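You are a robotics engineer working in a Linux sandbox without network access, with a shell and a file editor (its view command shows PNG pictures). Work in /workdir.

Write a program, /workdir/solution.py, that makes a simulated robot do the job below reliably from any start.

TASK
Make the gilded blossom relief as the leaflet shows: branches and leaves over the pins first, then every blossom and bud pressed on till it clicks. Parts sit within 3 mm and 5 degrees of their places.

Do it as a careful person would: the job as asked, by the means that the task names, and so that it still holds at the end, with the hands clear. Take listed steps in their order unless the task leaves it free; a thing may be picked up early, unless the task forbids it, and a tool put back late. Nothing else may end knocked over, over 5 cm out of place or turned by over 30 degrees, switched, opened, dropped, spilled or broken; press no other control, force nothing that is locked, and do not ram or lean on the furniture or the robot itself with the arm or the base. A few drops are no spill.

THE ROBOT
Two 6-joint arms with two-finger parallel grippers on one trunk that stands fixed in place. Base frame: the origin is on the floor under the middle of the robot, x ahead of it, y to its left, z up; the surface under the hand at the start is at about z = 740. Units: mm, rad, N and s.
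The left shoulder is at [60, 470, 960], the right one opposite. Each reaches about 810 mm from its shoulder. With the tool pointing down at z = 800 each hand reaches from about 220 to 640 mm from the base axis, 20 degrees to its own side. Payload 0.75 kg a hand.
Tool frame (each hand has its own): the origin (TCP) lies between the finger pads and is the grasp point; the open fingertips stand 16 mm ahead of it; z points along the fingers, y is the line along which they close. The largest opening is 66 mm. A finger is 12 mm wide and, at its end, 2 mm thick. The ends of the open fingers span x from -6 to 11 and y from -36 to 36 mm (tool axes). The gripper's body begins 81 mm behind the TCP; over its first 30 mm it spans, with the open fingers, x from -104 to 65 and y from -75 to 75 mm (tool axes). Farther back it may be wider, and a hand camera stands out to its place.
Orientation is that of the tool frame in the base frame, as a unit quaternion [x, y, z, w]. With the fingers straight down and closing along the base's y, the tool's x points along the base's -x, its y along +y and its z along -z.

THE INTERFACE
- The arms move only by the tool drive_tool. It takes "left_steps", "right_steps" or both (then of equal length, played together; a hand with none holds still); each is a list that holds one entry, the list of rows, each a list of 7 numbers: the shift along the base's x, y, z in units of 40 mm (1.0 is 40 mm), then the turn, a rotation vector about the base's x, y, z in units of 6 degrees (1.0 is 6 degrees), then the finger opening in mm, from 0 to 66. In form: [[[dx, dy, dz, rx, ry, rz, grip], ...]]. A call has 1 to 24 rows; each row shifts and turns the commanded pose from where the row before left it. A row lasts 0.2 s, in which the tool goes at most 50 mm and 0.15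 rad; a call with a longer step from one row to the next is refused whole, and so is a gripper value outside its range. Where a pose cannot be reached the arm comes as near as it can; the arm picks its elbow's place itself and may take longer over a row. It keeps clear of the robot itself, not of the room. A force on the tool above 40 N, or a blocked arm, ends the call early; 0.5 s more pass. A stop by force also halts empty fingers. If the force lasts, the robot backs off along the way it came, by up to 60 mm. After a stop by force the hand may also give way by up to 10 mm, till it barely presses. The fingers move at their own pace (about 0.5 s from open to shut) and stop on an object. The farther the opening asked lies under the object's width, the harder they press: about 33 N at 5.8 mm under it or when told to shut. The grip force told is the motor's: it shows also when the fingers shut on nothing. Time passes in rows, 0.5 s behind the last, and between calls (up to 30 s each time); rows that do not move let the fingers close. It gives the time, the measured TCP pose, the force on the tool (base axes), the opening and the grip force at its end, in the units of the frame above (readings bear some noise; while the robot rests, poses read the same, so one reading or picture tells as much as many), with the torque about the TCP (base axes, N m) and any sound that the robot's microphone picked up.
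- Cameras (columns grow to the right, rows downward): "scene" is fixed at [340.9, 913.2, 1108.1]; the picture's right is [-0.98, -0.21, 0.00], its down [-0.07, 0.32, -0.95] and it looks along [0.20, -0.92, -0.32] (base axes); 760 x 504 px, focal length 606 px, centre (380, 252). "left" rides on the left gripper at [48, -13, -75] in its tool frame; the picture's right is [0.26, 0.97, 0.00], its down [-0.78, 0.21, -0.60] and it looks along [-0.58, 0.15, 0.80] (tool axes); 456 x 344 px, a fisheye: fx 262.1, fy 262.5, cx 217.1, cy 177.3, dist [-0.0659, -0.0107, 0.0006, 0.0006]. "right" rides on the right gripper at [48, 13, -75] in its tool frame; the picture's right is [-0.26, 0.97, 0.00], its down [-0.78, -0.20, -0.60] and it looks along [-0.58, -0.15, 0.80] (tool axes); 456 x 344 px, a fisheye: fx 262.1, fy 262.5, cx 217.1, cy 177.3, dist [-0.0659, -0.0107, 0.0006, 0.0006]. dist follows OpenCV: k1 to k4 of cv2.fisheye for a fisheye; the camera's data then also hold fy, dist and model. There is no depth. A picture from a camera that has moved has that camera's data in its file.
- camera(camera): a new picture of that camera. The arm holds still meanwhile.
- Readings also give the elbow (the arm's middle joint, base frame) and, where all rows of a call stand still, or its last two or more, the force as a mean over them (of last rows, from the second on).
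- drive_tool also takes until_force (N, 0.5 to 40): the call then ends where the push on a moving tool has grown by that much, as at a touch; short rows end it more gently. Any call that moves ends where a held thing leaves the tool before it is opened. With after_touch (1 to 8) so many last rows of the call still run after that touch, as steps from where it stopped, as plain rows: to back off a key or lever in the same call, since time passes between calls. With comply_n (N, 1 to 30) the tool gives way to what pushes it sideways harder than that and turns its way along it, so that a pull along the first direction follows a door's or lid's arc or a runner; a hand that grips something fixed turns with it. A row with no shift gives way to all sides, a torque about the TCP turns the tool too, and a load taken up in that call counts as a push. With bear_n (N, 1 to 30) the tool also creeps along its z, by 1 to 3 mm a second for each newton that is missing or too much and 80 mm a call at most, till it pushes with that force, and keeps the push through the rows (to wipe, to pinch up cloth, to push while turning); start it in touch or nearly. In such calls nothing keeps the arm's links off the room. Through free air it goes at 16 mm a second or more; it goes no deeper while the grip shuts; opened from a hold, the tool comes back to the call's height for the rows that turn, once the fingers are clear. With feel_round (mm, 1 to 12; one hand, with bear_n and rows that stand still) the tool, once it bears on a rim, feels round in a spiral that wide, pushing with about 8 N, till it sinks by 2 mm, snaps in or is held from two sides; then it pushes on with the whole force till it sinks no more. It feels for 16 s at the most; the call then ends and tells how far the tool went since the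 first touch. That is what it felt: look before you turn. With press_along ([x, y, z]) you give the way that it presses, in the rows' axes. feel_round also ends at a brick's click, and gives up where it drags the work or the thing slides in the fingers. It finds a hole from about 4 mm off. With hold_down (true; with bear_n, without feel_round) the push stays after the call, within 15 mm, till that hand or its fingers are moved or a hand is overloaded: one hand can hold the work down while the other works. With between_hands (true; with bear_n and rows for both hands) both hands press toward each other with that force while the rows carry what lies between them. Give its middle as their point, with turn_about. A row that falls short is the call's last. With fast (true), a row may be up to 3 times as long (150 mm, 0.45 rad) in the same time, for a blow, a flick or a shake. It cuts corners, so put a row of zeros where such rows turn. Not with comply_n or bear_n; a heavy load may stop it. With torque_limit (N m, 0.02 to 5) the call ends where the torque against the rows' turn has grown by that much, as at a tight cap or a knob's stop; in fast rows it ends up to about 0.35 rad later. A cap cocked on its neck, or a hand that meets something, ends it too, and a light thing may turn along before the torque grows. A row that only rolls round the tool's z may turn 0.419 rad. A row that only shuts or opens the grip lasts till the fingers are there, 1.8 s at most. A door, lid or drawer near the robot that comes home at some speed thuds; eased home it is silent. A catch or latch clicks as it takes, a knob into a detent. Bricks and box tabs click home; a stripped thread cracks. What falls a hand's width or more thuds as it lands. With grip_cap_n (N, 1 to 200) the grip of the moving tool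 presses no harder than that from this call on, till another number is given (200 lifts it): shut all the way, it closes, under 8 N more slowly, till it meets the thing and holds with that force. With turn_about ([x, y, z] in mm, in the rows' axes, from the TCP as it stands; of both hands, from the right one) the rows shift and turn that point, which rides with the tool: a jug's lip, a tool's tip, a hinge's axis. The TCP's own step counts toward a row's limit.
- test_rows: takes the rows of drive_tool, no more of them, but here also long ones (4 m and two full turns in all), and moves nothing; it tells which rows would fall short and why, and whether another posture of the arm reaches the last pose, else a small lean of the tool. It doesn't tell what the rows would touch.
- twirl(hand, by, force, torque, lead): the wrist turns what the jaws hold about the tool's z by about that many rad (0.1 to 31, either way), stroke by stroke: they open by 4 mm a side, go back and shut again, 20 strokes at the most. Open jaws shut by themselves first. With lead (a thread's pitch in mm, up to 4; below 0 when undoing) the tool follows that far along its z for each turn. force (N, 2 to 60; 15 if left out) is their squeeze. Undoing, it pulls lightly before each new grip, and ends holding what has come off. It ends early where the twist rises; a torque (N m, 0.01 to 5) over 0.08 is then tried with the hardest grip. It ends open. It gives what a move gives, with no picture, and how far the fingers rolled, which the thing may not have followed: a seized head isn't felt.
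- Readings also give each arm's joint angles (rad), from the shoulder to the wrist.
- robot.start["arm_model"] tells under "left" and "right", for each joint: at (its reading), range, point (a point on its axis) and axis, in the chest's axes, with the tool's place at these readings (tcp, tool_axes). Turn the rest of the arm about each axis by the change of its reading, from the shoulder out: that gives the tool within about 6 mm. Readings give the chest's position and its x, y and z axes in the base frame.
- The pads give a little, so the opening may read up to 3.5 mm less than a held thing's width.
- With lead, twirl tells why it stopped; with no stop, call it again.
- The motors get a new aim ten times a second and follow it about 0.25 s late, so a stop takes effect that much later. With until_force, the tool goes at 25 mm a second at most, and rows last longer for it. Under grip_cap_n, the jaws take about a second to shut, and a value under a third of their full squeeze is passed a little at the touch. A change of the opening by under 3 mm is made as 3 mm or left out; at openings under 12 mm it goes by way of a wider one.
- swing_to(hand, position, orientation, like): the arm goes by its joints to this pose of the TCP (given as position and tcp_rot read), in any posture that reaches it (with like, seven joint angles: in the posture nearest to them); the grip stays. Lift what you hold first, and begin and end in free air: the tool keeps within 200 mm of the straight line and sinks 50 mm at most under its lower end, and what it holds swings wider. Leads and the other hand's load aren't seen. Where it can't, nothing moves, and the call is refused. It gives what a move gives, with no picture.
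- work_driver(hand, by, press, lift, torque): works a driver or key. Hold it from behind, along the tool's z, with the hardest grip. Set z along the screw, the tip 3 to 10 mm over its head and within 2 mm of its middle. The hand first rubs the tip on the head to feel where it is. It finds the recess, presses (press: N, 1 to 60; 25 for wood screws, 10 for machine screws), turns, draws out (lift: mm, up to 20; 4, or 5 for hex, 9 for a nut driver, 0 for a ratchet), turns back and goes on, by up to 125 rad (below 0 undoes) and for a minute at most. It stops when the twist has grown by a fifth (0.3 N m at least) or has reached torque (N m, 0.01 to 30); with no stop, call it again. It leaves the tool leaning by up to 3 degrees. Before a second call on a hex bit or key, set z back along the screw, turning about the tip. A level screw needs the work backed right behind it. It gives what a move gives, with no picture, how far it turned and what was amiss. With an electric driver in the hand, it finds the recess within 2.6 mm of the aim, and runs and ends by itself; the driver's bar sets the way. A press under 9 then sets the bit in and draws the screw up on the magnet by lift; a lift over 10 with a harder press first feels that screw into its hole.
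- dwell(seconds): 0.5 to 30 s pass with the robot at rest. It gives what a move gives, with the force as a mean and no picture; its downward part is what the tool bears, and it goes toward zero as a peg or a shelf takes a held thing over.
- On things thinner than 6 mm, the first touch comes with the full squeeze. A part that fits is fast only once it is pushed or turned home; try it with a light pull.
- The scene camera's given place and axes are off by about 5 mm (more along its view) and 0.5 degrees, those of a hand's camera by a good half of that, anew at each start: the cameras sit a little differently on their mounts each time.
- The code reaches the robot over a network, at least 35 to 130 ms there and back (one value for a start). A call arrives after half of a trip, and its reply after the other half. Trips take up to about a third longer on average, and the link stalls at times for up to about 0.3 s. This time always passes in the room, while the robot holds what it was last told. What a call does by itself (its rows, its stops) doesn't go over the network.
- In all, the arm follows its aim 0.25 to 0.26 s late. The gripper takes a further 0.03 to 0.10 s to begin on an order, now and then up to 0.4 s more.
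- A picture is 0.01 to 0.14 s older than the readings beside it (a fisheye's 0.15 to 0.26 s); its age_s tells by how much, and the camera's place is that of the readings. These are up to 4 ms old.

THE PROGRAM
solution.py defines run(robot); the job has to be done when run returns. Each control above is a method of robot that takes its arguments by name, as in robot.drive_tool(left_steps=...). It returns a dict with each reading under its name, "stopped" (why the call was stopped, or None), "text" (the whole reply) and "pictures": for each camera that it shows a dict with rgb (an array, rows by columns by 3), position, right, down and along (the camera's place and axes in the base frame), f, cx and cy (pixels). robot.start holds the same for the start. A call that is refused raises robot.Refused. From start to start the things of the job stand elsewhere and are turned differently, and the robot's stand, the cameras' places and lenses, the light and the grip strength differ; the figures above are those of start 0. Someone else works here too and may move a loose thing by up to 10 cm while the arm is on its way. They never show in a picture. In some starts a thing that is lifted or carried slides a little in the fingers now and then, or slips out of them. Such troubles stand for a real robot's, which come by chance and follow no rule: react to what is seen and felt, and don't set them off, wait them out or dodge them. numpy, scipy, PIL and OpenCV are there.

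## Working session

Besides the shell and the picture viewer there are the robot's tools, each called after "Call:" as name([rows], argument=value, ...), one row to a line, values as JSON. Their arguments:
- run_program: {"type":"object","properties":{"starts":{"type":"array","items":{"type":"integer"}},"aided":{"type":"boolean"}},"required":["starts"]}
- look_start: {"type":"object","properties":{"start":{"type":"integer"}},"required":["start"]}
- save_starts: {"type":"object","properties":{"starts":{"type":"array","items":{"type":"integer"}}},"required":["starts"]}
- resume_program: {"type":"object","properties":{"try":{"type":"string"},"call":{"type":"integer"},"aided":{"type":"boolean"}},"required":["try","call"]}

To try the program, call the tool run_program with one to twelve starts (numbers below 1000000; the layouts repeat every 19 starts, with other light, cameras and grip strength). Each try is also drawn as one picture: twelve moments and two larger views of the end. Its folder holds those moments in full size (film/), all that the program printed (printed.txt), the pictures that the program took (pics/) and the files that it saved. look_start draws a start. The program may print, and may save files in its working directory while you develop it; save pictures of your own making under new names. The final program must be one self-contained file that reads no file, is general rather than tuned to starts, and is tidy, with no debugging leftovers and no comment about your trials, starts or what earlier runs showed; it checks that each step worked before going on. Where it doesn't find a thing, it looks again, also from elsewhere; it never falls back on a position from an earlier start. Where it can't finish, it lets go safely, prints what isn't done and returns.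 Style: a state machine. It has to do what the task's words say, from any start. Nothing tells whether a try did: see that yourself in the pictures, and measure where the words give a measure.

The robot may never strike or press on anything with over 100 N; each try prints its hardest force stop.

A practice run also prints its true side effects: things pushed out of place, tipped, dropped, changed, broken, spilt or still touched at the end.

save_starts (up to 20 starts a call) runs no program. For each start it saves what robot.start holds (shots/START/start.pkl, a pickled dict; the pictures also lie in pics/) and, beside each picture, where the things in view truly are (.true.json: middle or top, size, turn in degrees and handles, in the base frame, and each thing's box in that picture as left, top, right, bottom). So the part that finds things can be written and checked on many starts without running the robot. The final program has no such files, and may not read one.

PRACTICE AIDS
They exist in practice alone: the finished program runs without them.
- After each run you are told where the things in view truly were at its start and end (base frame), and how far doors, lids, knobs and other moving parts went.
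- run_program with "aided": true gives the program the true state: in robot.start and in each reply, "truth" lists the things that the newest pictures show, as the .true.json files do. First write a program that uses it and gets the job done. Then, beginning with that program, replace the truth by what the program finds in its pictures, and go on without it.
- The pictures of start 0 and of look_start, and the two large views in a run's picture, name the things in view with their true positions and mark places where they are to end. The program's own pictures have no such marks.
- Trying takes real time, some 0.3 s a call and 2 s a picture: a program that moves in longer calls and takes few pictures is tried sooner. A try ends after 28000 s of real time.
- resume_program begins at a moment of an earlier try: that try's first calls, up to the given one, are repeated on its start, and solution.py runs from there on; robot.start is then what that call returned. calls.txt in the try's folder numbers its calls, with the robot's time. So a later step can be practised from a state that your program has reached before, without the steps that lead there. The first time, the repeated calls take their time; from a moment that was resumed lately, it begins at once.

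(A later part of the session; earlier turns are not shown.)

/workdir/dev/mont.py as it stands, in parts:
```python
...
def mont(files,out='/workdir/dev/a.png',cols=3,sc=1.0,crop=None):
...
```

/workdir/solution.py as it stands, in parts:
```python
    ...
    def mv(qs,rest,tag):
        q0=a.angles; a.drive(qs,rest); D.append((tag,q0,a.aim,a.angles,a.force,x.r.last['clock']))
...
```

View /workdir/dev/a.png

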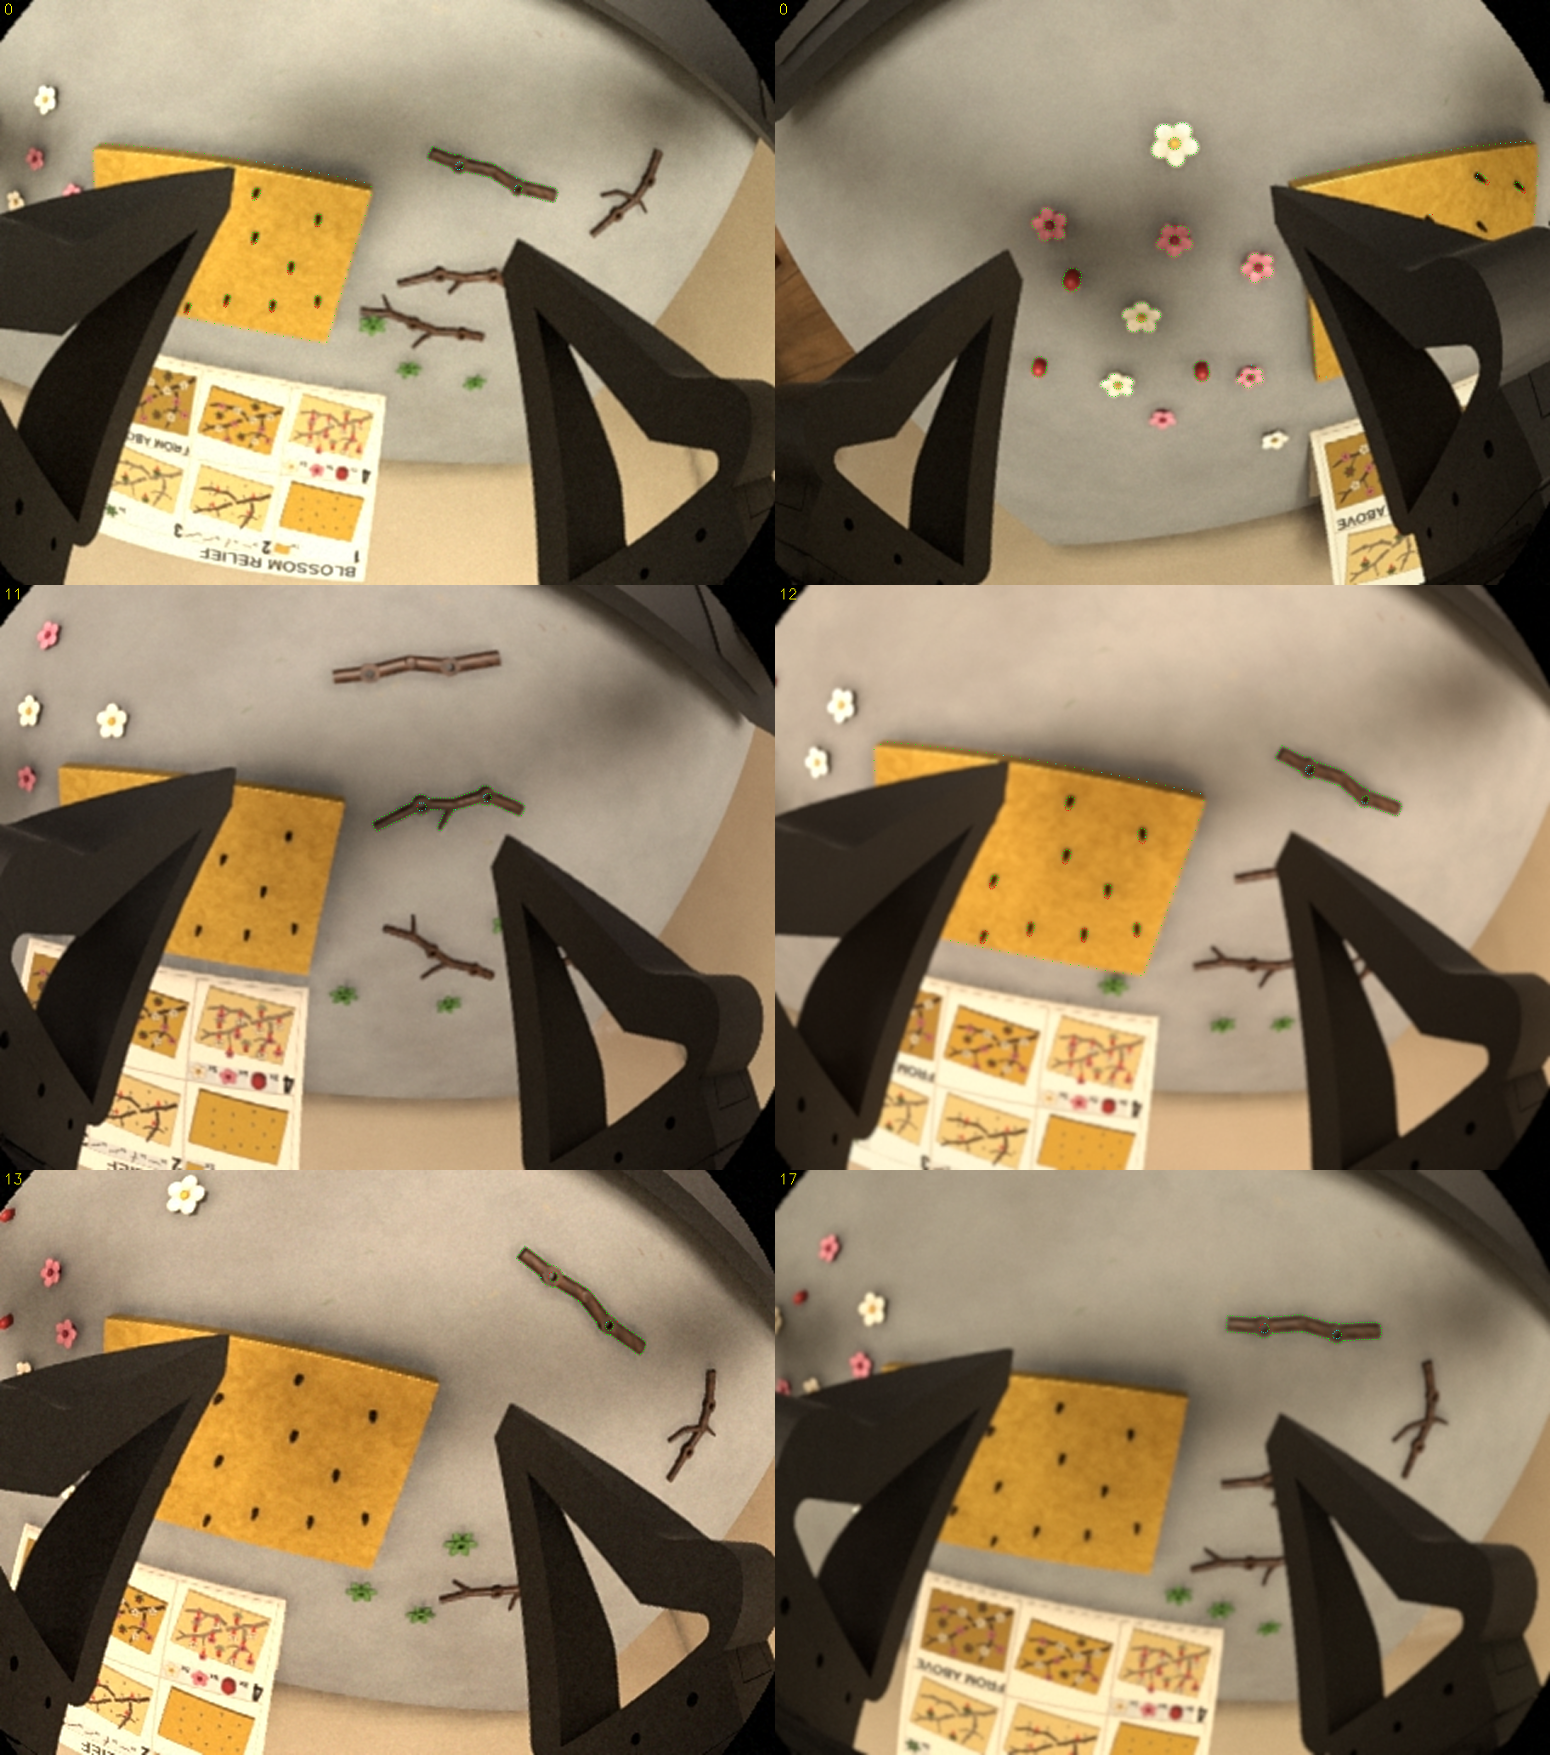

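```bash
cd /workdir/dev && cat > plot.py <<'EOF'
import cv2,numpy as np
def scatter(x,y,c,title='',big=None,W=330,H=250):
    im=np.full((H,W,3),255,'u1'); x0,x1,y0,y1=min(x),max(x),min(y),max(y)
    f=lambda a,b:(int(35+(a-x0)/(x1-x0+1e-9)*(W-45)),int(H-18-(b-y0)/(y1-y0+1e-9)*(H-38)))
    st=10**np.floor(np.log10((y1-y0)/2+1e-9)); st*=2 if (y1-y0)/st>10 else 1
    for g in np.arange(np.ceil(y0/st)*st,y1,st): cv2.line(im,f(x0,g),f(x1,g),(225,225,225)); cv2.putText(im,'%g'%g,(0,f(x0,g)[1]+4),0,.35,(0,0,0))
    col={'r':(0,0,255),'b':(255,0,0),'k':(0,0,0),'g':(0,160,0)}
    for i in range(len(x)):
        if big is not None and big[i]: cv2.drawMarker(im,f(x[i],y[i]),col[c[i]],1,8)
        else: cv2.circle(im,f(x[i],y[i]),1,col[c[i]],-1)
    cv2.putText(im,'%s  x %.3g..%.3g'%(title,x0,x1),(30,12),0,.4,(0,0,0)); return im
EOF
cat > t3.py <<'EOF'
import pickle,numpy as np; from plot import *; from mont import mont
o=[]
for i,s in enumerate((1,2,3)):
    D=pickle.load(open(f'../runs/009_start{s}/D.pkl','rb'))
    tag=np.array([d[0] for d in D]); q0,aim,q=[np.array([d[k] for d in D]) for k in (1,2,3)]
    lag=(aim-q)*1000; mv=(q-q0)*1000; r=305.8*np.cos(q[:,1])+300*np.cos(q[:,1]+q[:,2])
    for k,(j,xx) in enumerate(((0,np.arange(len(D))),(1,r),(2,r),(4,r))):
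        o.append(scatter(xx,lag[:,j],np.where(mv[:,j]>2,'r',np.where(mv[:,j]<-2,'b','k')),f's{s} j{j}',tag=='big'))
mont(o,cols=4)
EOF
python3 t3.py
```

```text
(no output)
```

View /workdir/dev/a.png

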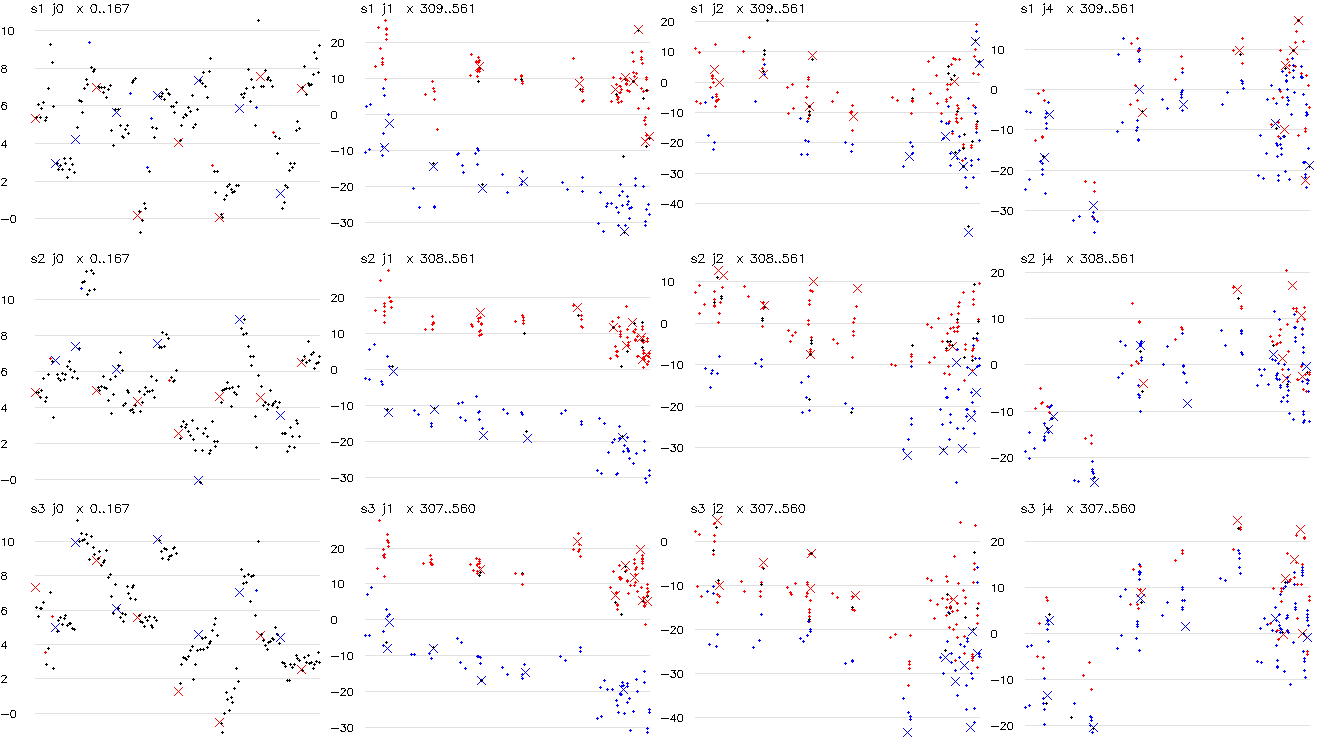

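```bash
cd /workdir; ls; ls dev dev/src runs; wc -l dev/src/*.py dev/*.py
```

```text
dev
pics
runs
shots
solution.py
start0
dev:
__pycache__
a.png
b.png
ba.py
build.py
data0.pkl
data0.py
dbg.py
ex.py
fing.py
fing2.py
fit0.pkl
fit0.py
fit1.pkl
fit1.py
fit2.py
geo.py
kin0.py
leaf.py
leaf2.py
leaflet0.png
leaflet1.png
leaflet10.png
leaflet11.png
leaflet12.png
leaflet13.png
leaflet14.png
leaflet15.png
leaflet16.png
leaflet17.png
leaflet18.png
leaflet2.png
leaflet3.png
leaflet4.png
leaflet5.png
leaflet6.png
leaflet7.png
leaflet8.png
leaflet9.png
m0.png
m1.png
m2.png
m3.png
m4.png
mont.py
ortho.py
parts.py
parts2.py
plot.py
rec.py
ref.png
relief.py
src
t1.py
t2.py
t3.py
vis0.py
vis1.py
xlib.py

dev/src:
a_geometry.py
b_shapes.py
c_vision.py
d_arm.py
e_scene.py

runs:
002_start1
003_start0
004_start0
005_start4
005_start6
006_start4
007_start4
008_start0
009_start1
009_start2
009_start3
    91 dev/src/a_geometry.py
   171 dev/src/b_shapes.py
   179 dev/src/c_vision.py
   142 dev/src/d_arm.py
   180 dev/src/e_scene.py
    54 dev/ba.py
     4 dev/build.py
    29 dev/data0.py
    15 dev/dbg.py
    40 dev/ex.py
    25 dev/fing.py
    20 dev/fing2.py
    38 dev/fit0.py
    13 dev/fit1.py
    31 dev/fit2.py
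    16 dev/geo.py
    21 dev/kin0.py
    27 dev/leaf.py
    16 dev/leaf2.py
    15 dev/mont.py
    18 dev/ortho.py
    49 dev/parts.py
    49 dev/parts2.py
    11 dev/plot.py
    15 dev/rec.py
   763 dev/relief.py
    15 dev/t1.py
    12 dev/t2.py
     9 dev/t3.py
    29 dev/vis0.py
    96 dev/vis1.py
    32 dev/xlib.py
  2225 total
```

```bash
cd /workdir/dev; cat src/a_geometry.py src/b_shapes.py
```

```text
import cv2
import numpy as np
from scipy.spatial.transform import Rotation

UP = np.array([0., 0., 1.])
DEG = np.pi / 180


# ---------------------------------------------------------------- geometry

def rx(a):
    return np.array([[1, 0, 0], [0, np.cos(a), -np.sin(a)], [0, np.sin(a), np.cos(a)]])


def ry(a):
    return np.array([[np.cos(a), 0, np.sin(a)], [0, 1, 0], [-np.sin(a), 0, np.cos(a)]])


def rz(a):
    return np.array([[np.cos(a), -np.sin(a), 0], [np.sin(a), np.cos(a), 0], [0, 0, 1]])


def expm(vector):
    return cv2.Rodrigues(np.asarray(vector, float))[0]


def logm(matrix):
    return Rotation.from_matrix(matrix).as_rotvec()


def frame(rotation=np.eye(3), position=(0, 0, 0)):
    pose = np.eye(4)
    pose[:3, :3], pose[:3, 3] = rotation, position
    return pose


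def shift(*position):
    return frame(position=np.ravel(position))


def flat(x, y, z, yaw):
    return frame(rz(yaw), (x, y, z))


def inv(pose):
    return frame(pose[:3, :3].T, -pose[:3, :3].T @ pose[:3, 3])


def apply(pose, points):
    return np.asarray(points) @ pose[:3, :3].T + pose[:3, 3]


def twist(six):
    """The pose for a rotation vector followed by a shift."""
    return frame(expm(six[:3]), six[3:])


def untwist(pose):
    return np.r_[logm(pose[:3, :3]), pose[:3, 3]]


def yaw_of(pose):
    return np.arctan2(pose[1, 0] - pose[0, 1], pose[0, 0] + pose[1, 1])


def lean_of(pose):
    return np.arccos(np.clip(pose[2, 2], -1, 1))


def wrap(angle, period=2 * np.pi):
    return (angle + period / 2) % period - period / 2


def norm(vector):
    return np.linalg.norm(vector, axis=-1)


def apart(a, b):
    """The level distance between two poses."""
    return norm(a[:2, 3] - b[:2, 3])


def spread(*sigmas):
    return np.diag(np.square(np.hstack(sigmas)))


def pointing(heading, tilt):
    """A tool that points down, leans out towards the heading and closes across it."""
    return rz(heading) @ ry(np.pi - tilt)


# ---------------------------------------------------------------- what the things look like

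COLOURS = {'table': (160, 150, 135), 'gold': (195, 140, 45), 'pin': (38, 27, 17), 'wood': (80, 52, 36),
           'pink': (215, 112, 118), 'ruby': (135, 42, 48), 'white': (240, 220, 190), 'amber': (205, 145, 42),
           'green': (120, 160, 75), 'red': (160, 38, 30), 'finger': (35, 30, 25)}
MATERIAL = {name: number for number, name in enumerate(COLOURS)}
CIRCLE = np.stack([np.cos(np.arange(32) * np.pi / 16), np.sin(np.arange(32) * np.pi / 16)], 1)


class Hull:
    """A convex solid given by its corners. It is drawn as if it were `front` mm nearer."""

    def __init__(self, colour, corners, front=0):
        self.colour, self.front = colour, front
        self.corners = np.asarray(corners, float)
        self.middle = self.corners.mean(0)
        self.radius = norm(self.corners - self.middle).max()

    def placed(self, pose):
        return Hull(self.colour, apply(pose, self.corners), self.front)

    def rim(self, eye):
        rays = self.corners - eye
        rays /= norm(rays)[:, None]
        axis = rays.mean(0) / norm(rays.mean(0))
        if (rays @ axis).min() < .05:
            axis = -UP
        side = np.cross(axis, [.6, .8, .013])
        seen = np.stack([rays @ side, rays @ np.cross(axis, side)], 1) / np.maximum(rays @ axis, 1e-3)[:, None]
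        return self.corners[cv2.convexHull(seen.astype(np.float32) * 1000, returnPoints=False)[:, 0]]


class Ellipsoid:
    def __init__(self, colour, middle, axes, front=0):
        self.colour, self.front = colour, front
        self.middle, self.axes = np.asarray(middle, float), np.asarray(axes, float)
        self.radius = norm(self.axes.T).max()

    def placed(self, pose):
        return Ellipsoid(self.colour, apply(pose, self.middle), pose[:3, :3] @ self.axes, self.front)

    def rim(self, eye):
        c = np.linalg.solve(self.axes, eye - self.middle)
        a = np.cross(c, [.6, .8, .013])
        b = np.cross(c, a)
        circle = CIRCLE @ np.array([a / norm(a), b / norm(b)]) * np.sqrt(max(1 - 1 / (c @ c), 1e-6))
        return (c / (c @ c) + circle) @ self.axes.T + self.middle


def lathe(colour, x, y, profile, front=0):
    """A round solid from pairs of radius and height."""
    return Hull(colour, [(x + r * c, y + r * s, z) for r, z in profile for c, s in CIRCLE], front)


def ring(colour, x, y, radius):
    return [lathe(colour, x, y, [(radius, 0), (radius, 8.7)]), lathe('pin', x, y, [(4.2, 8.7), (4.2, 8.72)], 12)]


def petals(colour, count, out, height, rise, sizes):
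    turns = [rz(2 * np.pi * k / count) for k in range(count)]
    return [Ellipsoid(colour, turn @ [out, 0, height], turn @ ry(-rise) @ np.diag(sizes)) for turn in turns]


FINGER_TIP = np.array([(x, y, 16.9) for x in (-1.1, 8.9) for y in (-.1, 1.85)])
FINGER_WAIST = np.array([(x, y, -35) for x in (-19.8, 19.2) for y in (5.05, 24.5)])
FINGER_ROOT = np.array([(x, y, z) for x in (-21, 21)
                        for y, z in ((4.6, -30), (23, -30), (33, -35), (37, -44), (37, -64), (7, -64))])


def finger_solids(opening):
    """Both fingers' wedges, then their roots, in the tool's axes."""
    return [Hull('finger', (corners + [0, opening / 2, 0]) * [1, side, 1])
            for corners in (np.vstack([FINGER_TIP, FINGER_WAIST]), FINGER_ROOT) for side in (1, -1)]


class Kind:
    """A sort of thing. Its origin is on its underside; `discs` (x, y, radius, top) cover it."""

    def __init__(self, name, colour, solids, folds, level, discs, holes=((0, 0),)):
        self.name, self.colour, self.solids, self.level = name, colour, solids, level
        self.period = 2 * np.pi / folds
        self.discs, self.holes = np.array(discs, float), np.array(holes, float)
        self.radius = (norm(self.discs[:, :2]) + self.discs[:, 2]).max()
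        self.cell = 5. if self.radius > 150 else 2. if self.radius > 40 else 1.25
        self.yaws = np.linspace(0, self.period, int(np.ceil(self.period * self.radius / self.cell / 2.5)), False)
        self.stencils = [self.stencil(yaw) for yaw in self.yaws]

    def stencil(self, yaw):
        """Weights for a view from above: positive on the kind's own colour, negative round it."""
        half = int(self.radius / self.cell) + 5
        inside = np.zeros((2 * half + 1,) * 2, np.uint8)
        for solid in self.solids:
            if solid.colour == self.colour:
                rim = (solid.rim(UP * 1e4) @ rz(yaw).T)[:, :2] / self.cell + half
                cv2.fillPoly(inside, [np.round((rim - (rim - rim.mean(0)) * .04) * 16).astype(np.int32)], 1, shift=4)
        halo = cv2.dilate(inside, cv2.getStructuringElement(cv2.MORPH_ELLIPSE, (9, 9))) - inside
        return (inside / inside.sum() - halo / halo.sum()).astype(np.float32)


def blossom(name, colour, heart, out, height, sizes, dome):
    solids = petals(colour, 5, out, height, .2, sizes)
    solids += [Ellipsoid(heart, (0, 0, dome), np.diag([4.6, 4.6, 3.2]), 10),
               lathe('pin', 0, 0, [(7.5, 0), (7.5, 8)], -10)]
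    return Kind(name, colour, solids, 5, height, [(0, 0, out + sizes[0], 14.5)])


def branch(name, holes, *limbs):
    """Limbs are chains of (u, v, width, height) in the panel's axes; the origin lies between the holes."""
    middle = np.mean(holes, 0)
    holes = holes - middle
    section = [(-1, 0), (1, 0)] + [(np.cos(a), .5 + .5 * np.sin(a)) for a in np.linspace(0, np.pi, 11)]
    solids, discs, spans = [], [(x, y, 9, 9) for x, y in holes], []
    for limb in limbs:
        knots = np.array(limb, float) - [*middle, 0, 0]
        for a, b in zip(knots, knots[1:]):
            length = norm((b - a)[:2])
            step = (b - a) / length
            a, b = [end + sign * 6 * step * (norm(holes - end[:2]).min() < 1) for end, sign in ((a, 1), (b, -1))]
            across = np.array([-step[1], step[0]])
            solids.append(Hull('wood', [(*(k[:2] + across * s * k[2] / 2), z * k[3])
                                        for k in (a, b) for s, z in section]))
            discs += [(x, y, w / 2 + .5, h) for x, y, w, h in np.linspace(a, b, int(length / 5) + 1)]
            spans.append((a, b))
    for x, y in holes:
        solids += ring('wood', x, y, 8.9)
    kind = Kind(name, 'wood', solids, 1, 5, discs, holes)
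    kind.spans, kind.middle = spans, middle
    return kind


WHITE = blossom('white blossom', 'white', 'amber', 10.59, 10.9, (7.1, 6.66, 1.7), 11.3)
PINK = blossom('pink blossom', 'pink', 'ruby', 9.3, 11.2, (5.74, 5.54, 1.66), 11.8)
BUD = Kind('bud', 'red', [lathe('red', 0, 0, [(7.6, 0), (7.6, 11)]),
                          Ellipsoid('red', (0, 0, 10), np.diag([8.02, 8.02, 9.1]))], 360, 10, [(0, 0, 8, 19)])
LEAF = Kind('leaf rosette', 'green', petals('green', 6, 12.87, 5.3, .08, (6.43, 4.47, 2.3)) + ring('green', 0, 0, 8.38),
            6, 5.5, [(0, 0, 19.3, 9)])
BRANCHES = [
    branch('thick branch', [(-105, -70), (-45, -35)],
           [(-141.8, -99.9, 15.4, 9.3), (-105, -70, 14.6, 9.1), (-73.1, -57.9, 14.1, 9.4), (-45, -35, 13.3, 9.4),
            (-18.2, -19.9, 13, 9)]),
    branch('long branch', [(20, 8), (75, 50)],
           [(-6.3, -12.2, 12.9, 8.9), (20, 8, 12.1, 8.8), (44.6, 34.2, 11, 9.2), (75, 50, 10.5, 8.6),
            (105.8, 64.2, 9.2, 9), (133.2, 92.4, 8.1, 8.8)],
           [(44.6, 33.6, 7.8, 6.2), (42.1, 56, 5.9, 6.2), (34.3, 75.5, 4.2, 6.2)],
           [(108, 63.7, 7.5, 6.2), (135.9, 56.2, 4.5, 6.2)]),
    branch('forked branch', [(-88, -5), (-75, 55)],
           [(-77.9, -44.1, 12.6, 8.9), (-88, -5, 11.8, 8.6), (-87.8, 26.1, 10.3, 9.2), (-75, 55, 9.4, 8.9),
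            (-62, 96.2, 8.1, 9)],
           [(-86.9, 26.1, 7.3, 6.2), (-60, 30.2, 6, 6.2), (-40, 45.8, 4.3, 6.2)],
           [(-88.7, 26, 7.4, 6.2), (-102.1, 26.1, 5.9, 6.2), (-116.1, 32.1, 4, 6.2)]),
    branch('bent branch', [(25, -55), (90, -50)],
           [(-14.3, -35.8, 12.9, 8.7), (25, -55, 12, 8.6), (58.2, -46.9, 10.8, 9.1), (90, -50, 9.5, 8.6),
            (136.1, -29.8, 8.7, 8.7)],
           [(58.8, -45.4, 7.5, 6.2), (72.1, -20.9, 4.3, 6.2)])]
KINDS = BRANCHES + [LEAF, BUD, PINK, WHITE]

# The leaflet's design, in the panel's axes: u along its long side, v up the picture.
LEAF_PINS = [(-20, 60), (85, 0), (-40, -87)]
PINK_PINS = [(-125, 36), (-88, -5), (20, 8), (30, 85), (90, -50)]
WHITE_PINS = [(-105, -70), (-75, 55), (-45, -35), (25, -55), (75, 50)]
PINS = np.array(LEAF_PINS + PINK_PINS + WHITE_PINS, float)
HALF_PANEL = np.array([149.3, 109.1])
FACE, SHOULDER, PIN_TOP = 20., 28.7, 36.
PIN_TIP = [(2.44, 28.5)] + [(2.44 * np.cos(a), 32.7 + 3.3 * np.sin(a)) for a in np.linspace(0, 1.45, 5)]
PANEL = Kind('panel', 'gold',
             [Hull('gold', [(*(HALF_PANEL * (u, v)), z) for u in (-1, 1) for v in (-1, 1) for z in (0, FACE)], -1e6)]
             + [lathe('pin', u, v, [(3.65, FACE), (3.65, 28.5)], -3) for u, v in PINS]
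             + [lathe('pin', u, v, PIN_TIP) for u, v in PINS],
             2, FACE, [(0, 0, norm(HALF_PANEL), 0)] + [(u, v, 3.7, PIN_TOP) for u, v in PINS])
```

```bash
cd /workdir/dev; cat src/c_vision.py src/d_arm.py
```

```text
# ---------------------------------------------------------------- pictures

def shades(rgb):
    """Brightness and two colour differences, all logarithmic."""
    log = np.log(np.asarray(rgb, np.float32) + 12)
    return np.stack([.2 * log.sum(-1), log[..., 0] - log[..., 1], .7 * (log[..., 1] - log[..., 2])], -1)


SHADES = shades(list(COLOURS.values()))


def sample(image, pixels):
    return cv2.remap(image, pixels.astype(np.float32), None, cv2.INTER_LINEAR, borderMode=cv2.BORDER_REPLICATE)


class Match:
    """A model laid on a picture: its pose in the camera's axes, how sure that is, and how well the edges agree."""

    def __init__(self, pose, covariance, agreeing=0, visible=0):
        self.pose, self.covariance, self.agreeing = pose, covariance, agreeing
        self.score = agreeing / (visible + 4)


class Picture:
    """A picture of a hand's fisheye camera. Bodies are pairs of solids and a pose in the camera's axes."""

    def __init__(self, data):
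        self.rgb = np.asarray(data['rgb'])
        self.size = np.array(self.rgb.shape[1::-1])
        u, _, vt = np.linalg.svd(np.array([data['right'], data['down'], data['along']], float).T)
        self.told = frame(u @ vt, data['position'])
        self.focal = np.array([data['f'], data['fy']])
        self.centre = np.array([data['cx'], data['cy']])
        self.lens = np.r_[data['dist'][::-1], 1]
        self.shades = shades(self.rgb)
        self.light = (self.rgb.astype(np.float32) / 255) ** 2.2 * 255
        self.hidden = np.zeros(self.size[::-1] * 2, bool)

    def project(self, points):
        off = np.maximum(np.hypot(points[..., 0], points[..., 1]), 1e-9)
        angle = np.minimum(np.arctan2(off, points[..., 2]), 1.6)
        return points[..., :2] * (angle * np.polyval(self.lens, angle ** 2) / off)[..., None] * self.focal + self.centre

    def shows(self, pixels):
        inside = ((pixels > 4) & (pixels < self.size - 5)).all(-1) & (norm(pixels - self.size / 2) < 236)
        return inside & ~self.lookup(self.hidden, pixels)

    def lookup(self, fine, pixels):
        """Reads an image of twice the picture's resolution."""
        at = np.clip(np.round(pixels * 2 + .5).astype(int), 0, self.size * 2 - 1)
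        return fine[at[..., 1], at[..., 0]]

    def outlines(self, bodies):
        """Draws the solids, far ones first; gives their outlines and an image of their numbers."""
        found = []
        for number, (solids, pose) in enumerate(bodies):
            eye = inv(pose)[:3, 3]
            for solid in solids:
                middle = apply(pose, solid.middle)
                if middle[2] + solid.radius < .5 * norm(middle):
                    continue
                rim = solid.rim(eye)
                rim = np.vstack([rim, rim[:1]])
                rays = (rim - eye) / norm(rim - eye)[:, None]
                way = np.r_[0, np.cumsum(norm(np.diff(rays, axis=0)) + 1e-9)] * self.focal[0]
                steps = np.linspace(0, way[-1], max(12, int(way[-1] / (5 if solid.radius > 100 else 1.6))), False)
                rim = np.stack([np.interp(steps, way, column) for column in rim.T], 1)
                found.append((norm(middle) - solid.front, number, MATERIAL[solid.colour], rim, self.project(apply(pose, rim))))
        found.sort(key=lambda outline: -outline[0])
        numbers = np.zeros(self.hidden.shape, np.int32)
        for number, outline in enumerate(found):
            cv2.fillPoly(numbers, [np.round((outline[4] * 2 + .5) * 16).astype(np.int32)], number + 1, shift=4)
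        return found, numbers

    def hide(self, body, margin):
        disc = cv2.getStructuringElement(cv2.MORPH_ELLIPSE, (4 * margin + 1,) * 2)
        self.hidden |= cv2.dilate((self.outlines([body])[1] > 0).astype(np.uint8), disc) > 0

    def edges(self, bodies):
        """The first body's visible edge points, their pixels and normals, and the materials on both sides."""
        found, numbers = self.outlines(bodies)
        materials = np.array([MATERIAL['table']] + [outline[2] for outline in found])
        parts = [(np.zeros((0, 3)), np.zeros((0, 2)), np.zeros((0, 2)), np.zeros(0, int))]
        for number, (_, body, _, rim, pixels) in enumerate(found):
            if body == 0:
                normals = (np.roll(pixels, -1, 0) - np.roll(pixels, 1, 0))[:, ::-1] * (1, -1)
                normals *= np.sign((normals * (pixels - pixels.mean(0))).sum()) / (norm(normals)[:, None] + 1e-9)
                parts.append((rim, pixels, normals, np.full(len(rim), number + 1)))
        points, pixels, normals, own = map(np.concatenate, zip(*parts))
        deep, within, beyond, far = (self.lookup(numbers, pixels + off * normals) for off in (-2.2, -1, 1.2, 2.6))
        inner, outer = materials[own], materials[beyond]
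        keep = ((materials[deep] == inner) & (materials[within] == inner) & (beyond < own) & (outer != inner)
                & (materials[far] == outer) & self.shows(pixels)
                & ((inner != MATERIAL['finger']) | (points[:, 2] > -22)))
        return points[keep], pixels[keep], normals[keep], inner[keep], outer[keep]

    def seek(self, pixels, normals, inner, outer, reach):
        """How far along its normal each edge really lies, and whether it was found."""
        steps = np.arange(-reach - 3, reach + 3.01, .5)
        lines = pixels[:, None] + steps[None, :, None] * normals[:, None]
        contrast = SHADES[inner] - SHADES[outer]
        contrast /= np.maximum((contrast ** 2).sum(1), .05)[:, None]
        level = np.einsum('ijk,ik->ij', sample(self.shades, lines), contrast)
        count, rows = len(steps) - 12, np.arange(len(pixels))
        fall = sum(level[:, 6 - k:6 - k + count] - level[:, 6 + k:6 + k + count] for k in (1, 2, 3, 4)) / 3.2
        best = (np.minimum(fall, .8 + .2 * fall) * np.exp(-.5 * (steps[6:-6] / (1.1 * reach)) ** 2)).argmax(1)
        light = sample(self.light, lines)[rows[:, None], best[:, None] + np.arange(13)]
        outside = light[:, 10:12].mean(1)
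        change = light[:, 1:3].mean(1) - outside
        # Leaving out the background's own colour keeps its shadows from shifting the edge.
        axis = change - .9 * outside * ((change * outside).sum(1) / ((outside ** 2).sum(1) + 1e-6))[:, None]
        share = np.einsum('ijk,ik->ij', light, axis / ((change * axis).sum(1) + 1e-4)[:, None])
        slope = np.maximum(-np.diff(share), 0)[:, 1:-1] ** 2
        off = steps[6 + best] + slope @ (np.arange(10) - 4.5) * .5 / (slope.sum(1) + 1e-6)
        return off, (fall[rows, best] > .3) & (best > 0) & (best < count - 1)

    def match(self, solids, guess, covariance, others=(), widest=6):
        """Moves a model from the guessed pose, within the given doubt, till its edges lie on the picture's."""
        prior, x = np.linalg.inv(covariance), np.zeros(6)
        for reach in [reach for reach in (24, 16, 10, 6, 4, 2, 2) if reach <= widest]:
            points, pixels, normals, inner, outer = self.edges([(solids, guess @ twist(x)), *others])
            if len(points) < 8:
                return Match(guess, covariance)
            off, found = self.seek(pixels, normals, inner, outer, reach)
            aims = (pixels * normals).sum(1) + off

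            def miss(six):
                return (self.project(apply(guess @ twist(six), points)) * normals).sum(1) - aims

            for _ in range(3):
                misses = miss(x)
                slopes = np.stack([miss(x + step) - misses for step in np.eye(6) * 1e-4], 1) / 1e-4
                weights = found / (1 + (misses / (.4 * reach)) ** 2) ** 2 / (.3 * reach) ** 2
                information = slopes.T @ (slopes * weights[:, None]) + prior
                x = x - np.linalg.solve(information, slopes.T @ (weights * misses) + prior @ x)
        agreeing = (found & (abs(miss(x)) < 1)).sum()
        return Match(guess @ twist(x), np.linalg.inv(information), agreeing, len(points))

    def candidates(self, kind, camera, floor, middle, half, count):
        """Rough poses for a kind on a level floor, from its colour in a square view from above."""
        ticks = np.arange(-half - kind.radius, half + kind.radius, kind.cell)
        grid = np.stack([*np.meshgrid(ticks + middle[0], ticks + middle[1]),
                         np.full((len(ticks),) * 2, floor + kind.level)], -1)
        pixels = self.project(apply(inv(camera), grid))
        seen = self.shows(pixels)
        if seen.sum() < 50:
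            return []
        view = sample(self.shades, pixels)
        bright = np.where(seen, view[..., 0], np.median(view[seen][:, 0]))
        ground = cv2.medianBlur((bright * 70).astype(np.uint8), int(32 / kind.cell) * 2 + 1) / np.float32(70)
        share = colour_share(kind.colour, bright - ground, view[..., 1], view[..., 2] / .7)
        share = np.pad(np.where(seen, share, .4).astype(np.float32), len(kind.stencils[0]) // 2, 'edge')
        scores = np.array([cv2.matchTemplate(share, stencil, cv2.TM_CCORR) for stencil in kind.stencils])
        best, poses = scores.max(0), []
        while len(poses) < count and best.max() > .2:
            row, column = np.unravel_index(best.argmax(), best.shape)
            poses.append(flat(*grid[row, column, :2], floor, kind.yaws[scores[:, row, column].argmax()]))
            best[norm(grid - grid[row, column]) < 25] = 0
        return poses


def colour_share(colour, bright, red, yellow):
    """0 to 1: how well a pixel suits a colour, from its brightness over the ground and its two tints."""
    def over(value, limit, width=.1):
        return np.clip((value - limit) / width + .5, 0, 1)

    if colour == 'gold':
        return over(yellow, .6, .2) * over(red, .05) * over(bright, -.5)
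    if colour == 'green':
        return over(-red, .07)
    if colour == 'red':
        return over(red, .8, .2)
    if colour == 'pink':
        return over(red, .3) * over(-yellow, -.15) * over(-red, -1., .2)
    if colour == 'white':
        return over(bright, .08, .08) * over(-red, -.27) * over(red, -.08) * over(-yellow, -.55, .2)
    return over(-bright, .22, .16) * over(red, .14) * over(-red, -.7) * over(-yellow, -.65, .2) * over(yellow, .02)


# ---------------------------------------------------------------- the arms

LINK_TO_TOOL = ry(np.pi / 2)
REACH = 592.


class Arm:
    """One arm's geometry and drive. `angles` are as the motors read them; `errors` turn them into true poses."""

    def __init__(self, robot, side):
        self.robot, self.side = robot, side
        self.sign = 1 if side == 'left' else -1
        model = robot.start['arm_model'][side]
        joints = np.array([model['point'][1], model['point'][3], model['point'][5], model['tcp']], float)
        self.shoulder = joints[0] + robot.start['chest position']
        self.lengths = norm(np.diff(joints, axis=0))
        self.read(robot.start)
        self.aim, self.grip = self.angles, 66.
        self.mount = inv(self.forward(self.angles)) @ Picture(robot.start['pictures'][side]).told
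        self.fingers, self.told_mount, self.pictures = inv(self.mount), self.mount, 1
        self.errors, self.fingers_seen = np.zeros(12), False
        # Each joint rests at aim - sag, give or take its friction's slack; both are learnt while it moves.
        self.play = np.array([np.zeros(6), [.004, .014, .007, .005, .004, .005]]).T
        self.play_doubt = np.array([spread(.01, .3 * slack) for slack in self.play[:, 1]])

    def forward(self, angles):
        upper = rz(angles[0]) @ ry(angles[1])
        lower = upper @ ry(angles[2])
        hand = lower @ rx(angles[3]) @ ry(angles[4]) @ rx(angles[5])
        return frame(hand @ LINK_TO_TOOL, self.shoulder + self.lengths @ [upper[:, 0], lower[:, 0], hand[:, 0]])

    def backward(self, pose):
        a, b, c = self.lengths
        wrist = pose[:3, 3] - c * pose[:3, 2] - self.shoulder
        d = min(norm(wrist), a + b - 1e-3)
        waist = np.arctan2(wrist[1], wrist[0])
        upper = -np.arctan2(wrist[2], norm(wrist[:2])) - np.arccos((a * a + d * d - b * b) / (2 * a * d))
        elbow = np.arccos((d * d - a * a - b * b) / (2 * a * b))
        m = (rz(waist) @ ry(upper + elbow)).T @ pose[:3, :3] @ LINK_TO_TOOL.T
        return np.array([waist, upper, elbow, np.arctan2(m[1, 0], -m[2, 0]), np.arccos(np.clip(m[0, 0], -1, 1)),
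                         np.arctan2(m[0, 1], m[0, 2])])

    def camera(self, angles, errors=None):
        errors = self.errors if errors is None else errors
        return self.forward(angles + errors[:6]) @ self.mount @ twist(errors[6:])

    def tool(self):
        return self.camera(self.angles) @ self.fingers

    def angles_for(self, tool):
        return self.backward(tool @ inv(self.mount @ twist(self.errors[6:]) @ self.fingers)) - self.errors[:6]

    def stretch(self, tool):
        return norm(tool[:3, 3] - self.lengths[2] * tool[:3, 2] - self.shoulder)

    def reaches(self, tool):
        if not 230 < self.stretch(tool) < REACH:
            return False
        angles = self.angles_for(tool)
        return .35 < angles[4] < 2.1 and abs(angles[3]) < 1.7 and abs(angles[5]) < 2.8

    def bearing(self, point):
        return np.arctan2(point[1] - self.shoulder[1], point[0] - self.shoulder[0])

    def read(self, reply):
        turn = Rotation.from_quat(reply[self.side + '_tcp_rot']).as_matrix()
        self.angles = self.backward(frame(turn, reply[self.side + '_position']))
        self.opening = reply[self.side + '_width']
        self.force = np.array(reply[self.side + '_wrist_force'])

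    def drive(self, aims, rest=0, **options):
        """Leads the joints' aim through the given angles; gives the last reply."""
        rows, pose = [], self.forward(self.aim)
        for aim in aims:
            goal = self.forward(aim)
            move, turn = goal[:3, 3] - pose[:3, 3], logm(goal[:3, :3] @ pose[:3, :3].T)
            count = int(max(norm(move) / 45, norm(turn) / .14)) + 1
            rows += [(np.r_[move / count / 40, turn / count / (6 * DEG), self.grip].tolist(),
                      frame(expm(turn * k / count) @ pose[:3, :3], pose[:3, 3] + move * k / count))
                     for k in range(1, count + 1)]
            pose = goal
        rows += [([0.] * 6 + [float(self.grip)], pose)] * rest
        for first in range(0, len(rows), 24):
            batch = rows[first:first + 24]
            reply = self.robot.drive_tool(**{self.side + '_steps': [[row for row, _ in batch]]}, **options)
            self.read(reply)
            self.aim = self.backward(batch[-1][1])
            self.halted = bool(reply['stopped']) or 'out of reach' in reply['text']
            if self.halted:
                self.aim = self.angles
                break
        return reply

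    def move(self, tools, rest=0, **options):
        """Goes through true tool poses in free air, with the joints' sag and slack allowed for."""
        path = [self.angles] + [self.angles_for(tool) for tool in tools]
        sag, slack = self.play.T
        ways = np.clip(np.diff(path, axis=0) / .002, -1, 1)
        reply = self.drive([goal + sag + way * slack for goal, way in zip(path[1:], ways)], rest, **options)
        if not self.halted:
            self.learn(self.angles - path[-2], abs(np.diff(path, axis=0)).sum())
        return reply

    def learn(self, moved, travel):
        for joint, lag in enumerate(self.aim - self.angles):
            play, doubt = self.play[joint], self.play_doubt[joint]
            doubt[0, 0] += .001 ** 2 + (.015 * min(travel, 1)) ** 2
            if abs(moved[joint]) > .002:
                row = np.array([1, np.sign(moved[joint])])
                gain = doubt @ row / (row @ doubt @ row + .002 ** 2)
                play += gain * (lag - row @ play)
                doubt -= np.outer(gain, row @ doubt)
            play[1] = np.clip(play[1], .002, .03)
            play[0] = np.clip(play[0], lag - play[1], lag + play[1])

    def route(self, goal):
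        """Poses from here to the goal on an arc round the shoulder, which stays within reach."""
        def polar(pose):
            bearing = self.bearing(pose[:3, 3])
            turn = rz(-bearing) @ pose[:3, :3]
            heading = np.arctan2(-turn[0, 1], turn[1, 1])
            lean = logm(rz(-heading) @ turn @ ry(np.pi))
            return np.r_[bearing, norm((pose[:3, 3] - self.shoulder)[:2]), pose[2, 3], heading, rz(heading) @ lean]

        a, b = polar(self.tool()), polar(goal)
        size = max(abs(b - a)[0] * b[1] / 30, norm((b - a)[1:3]) / 30, (abs(b - a)[[0, 3]].sum() + norm((b - a)[4:])) / .12)
        return [frame(rz(p[0]) @ expm(p[4:]) @ pointing(p[3], 0),
                      (*(self.shoulder + rz(p[0])[:, 0] * p[1])[:2], p[2])) for p in np.linspace(a, b, int(size) + 2)[1:]]

    def miss(self, goal, point=(4, 0, 14)):
        return apply(goal, point) - apply(self.tool(), point)

    def photograph(self):
        picture = Picture(self.robot.camera(camera=self.side)['pictures'][self.side])
        self.pictures += 1
        change = untwist(inv(self.forward(self.angles) @ self.told_mount) @ picture.told)
        if norm(change[3:]) < 2:
            self.told_mount = self.told_mount @ twist(change / self.pictures)
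        self.angles = self.backward(picture.told @ inv(self.told_mount))
        return picture
```

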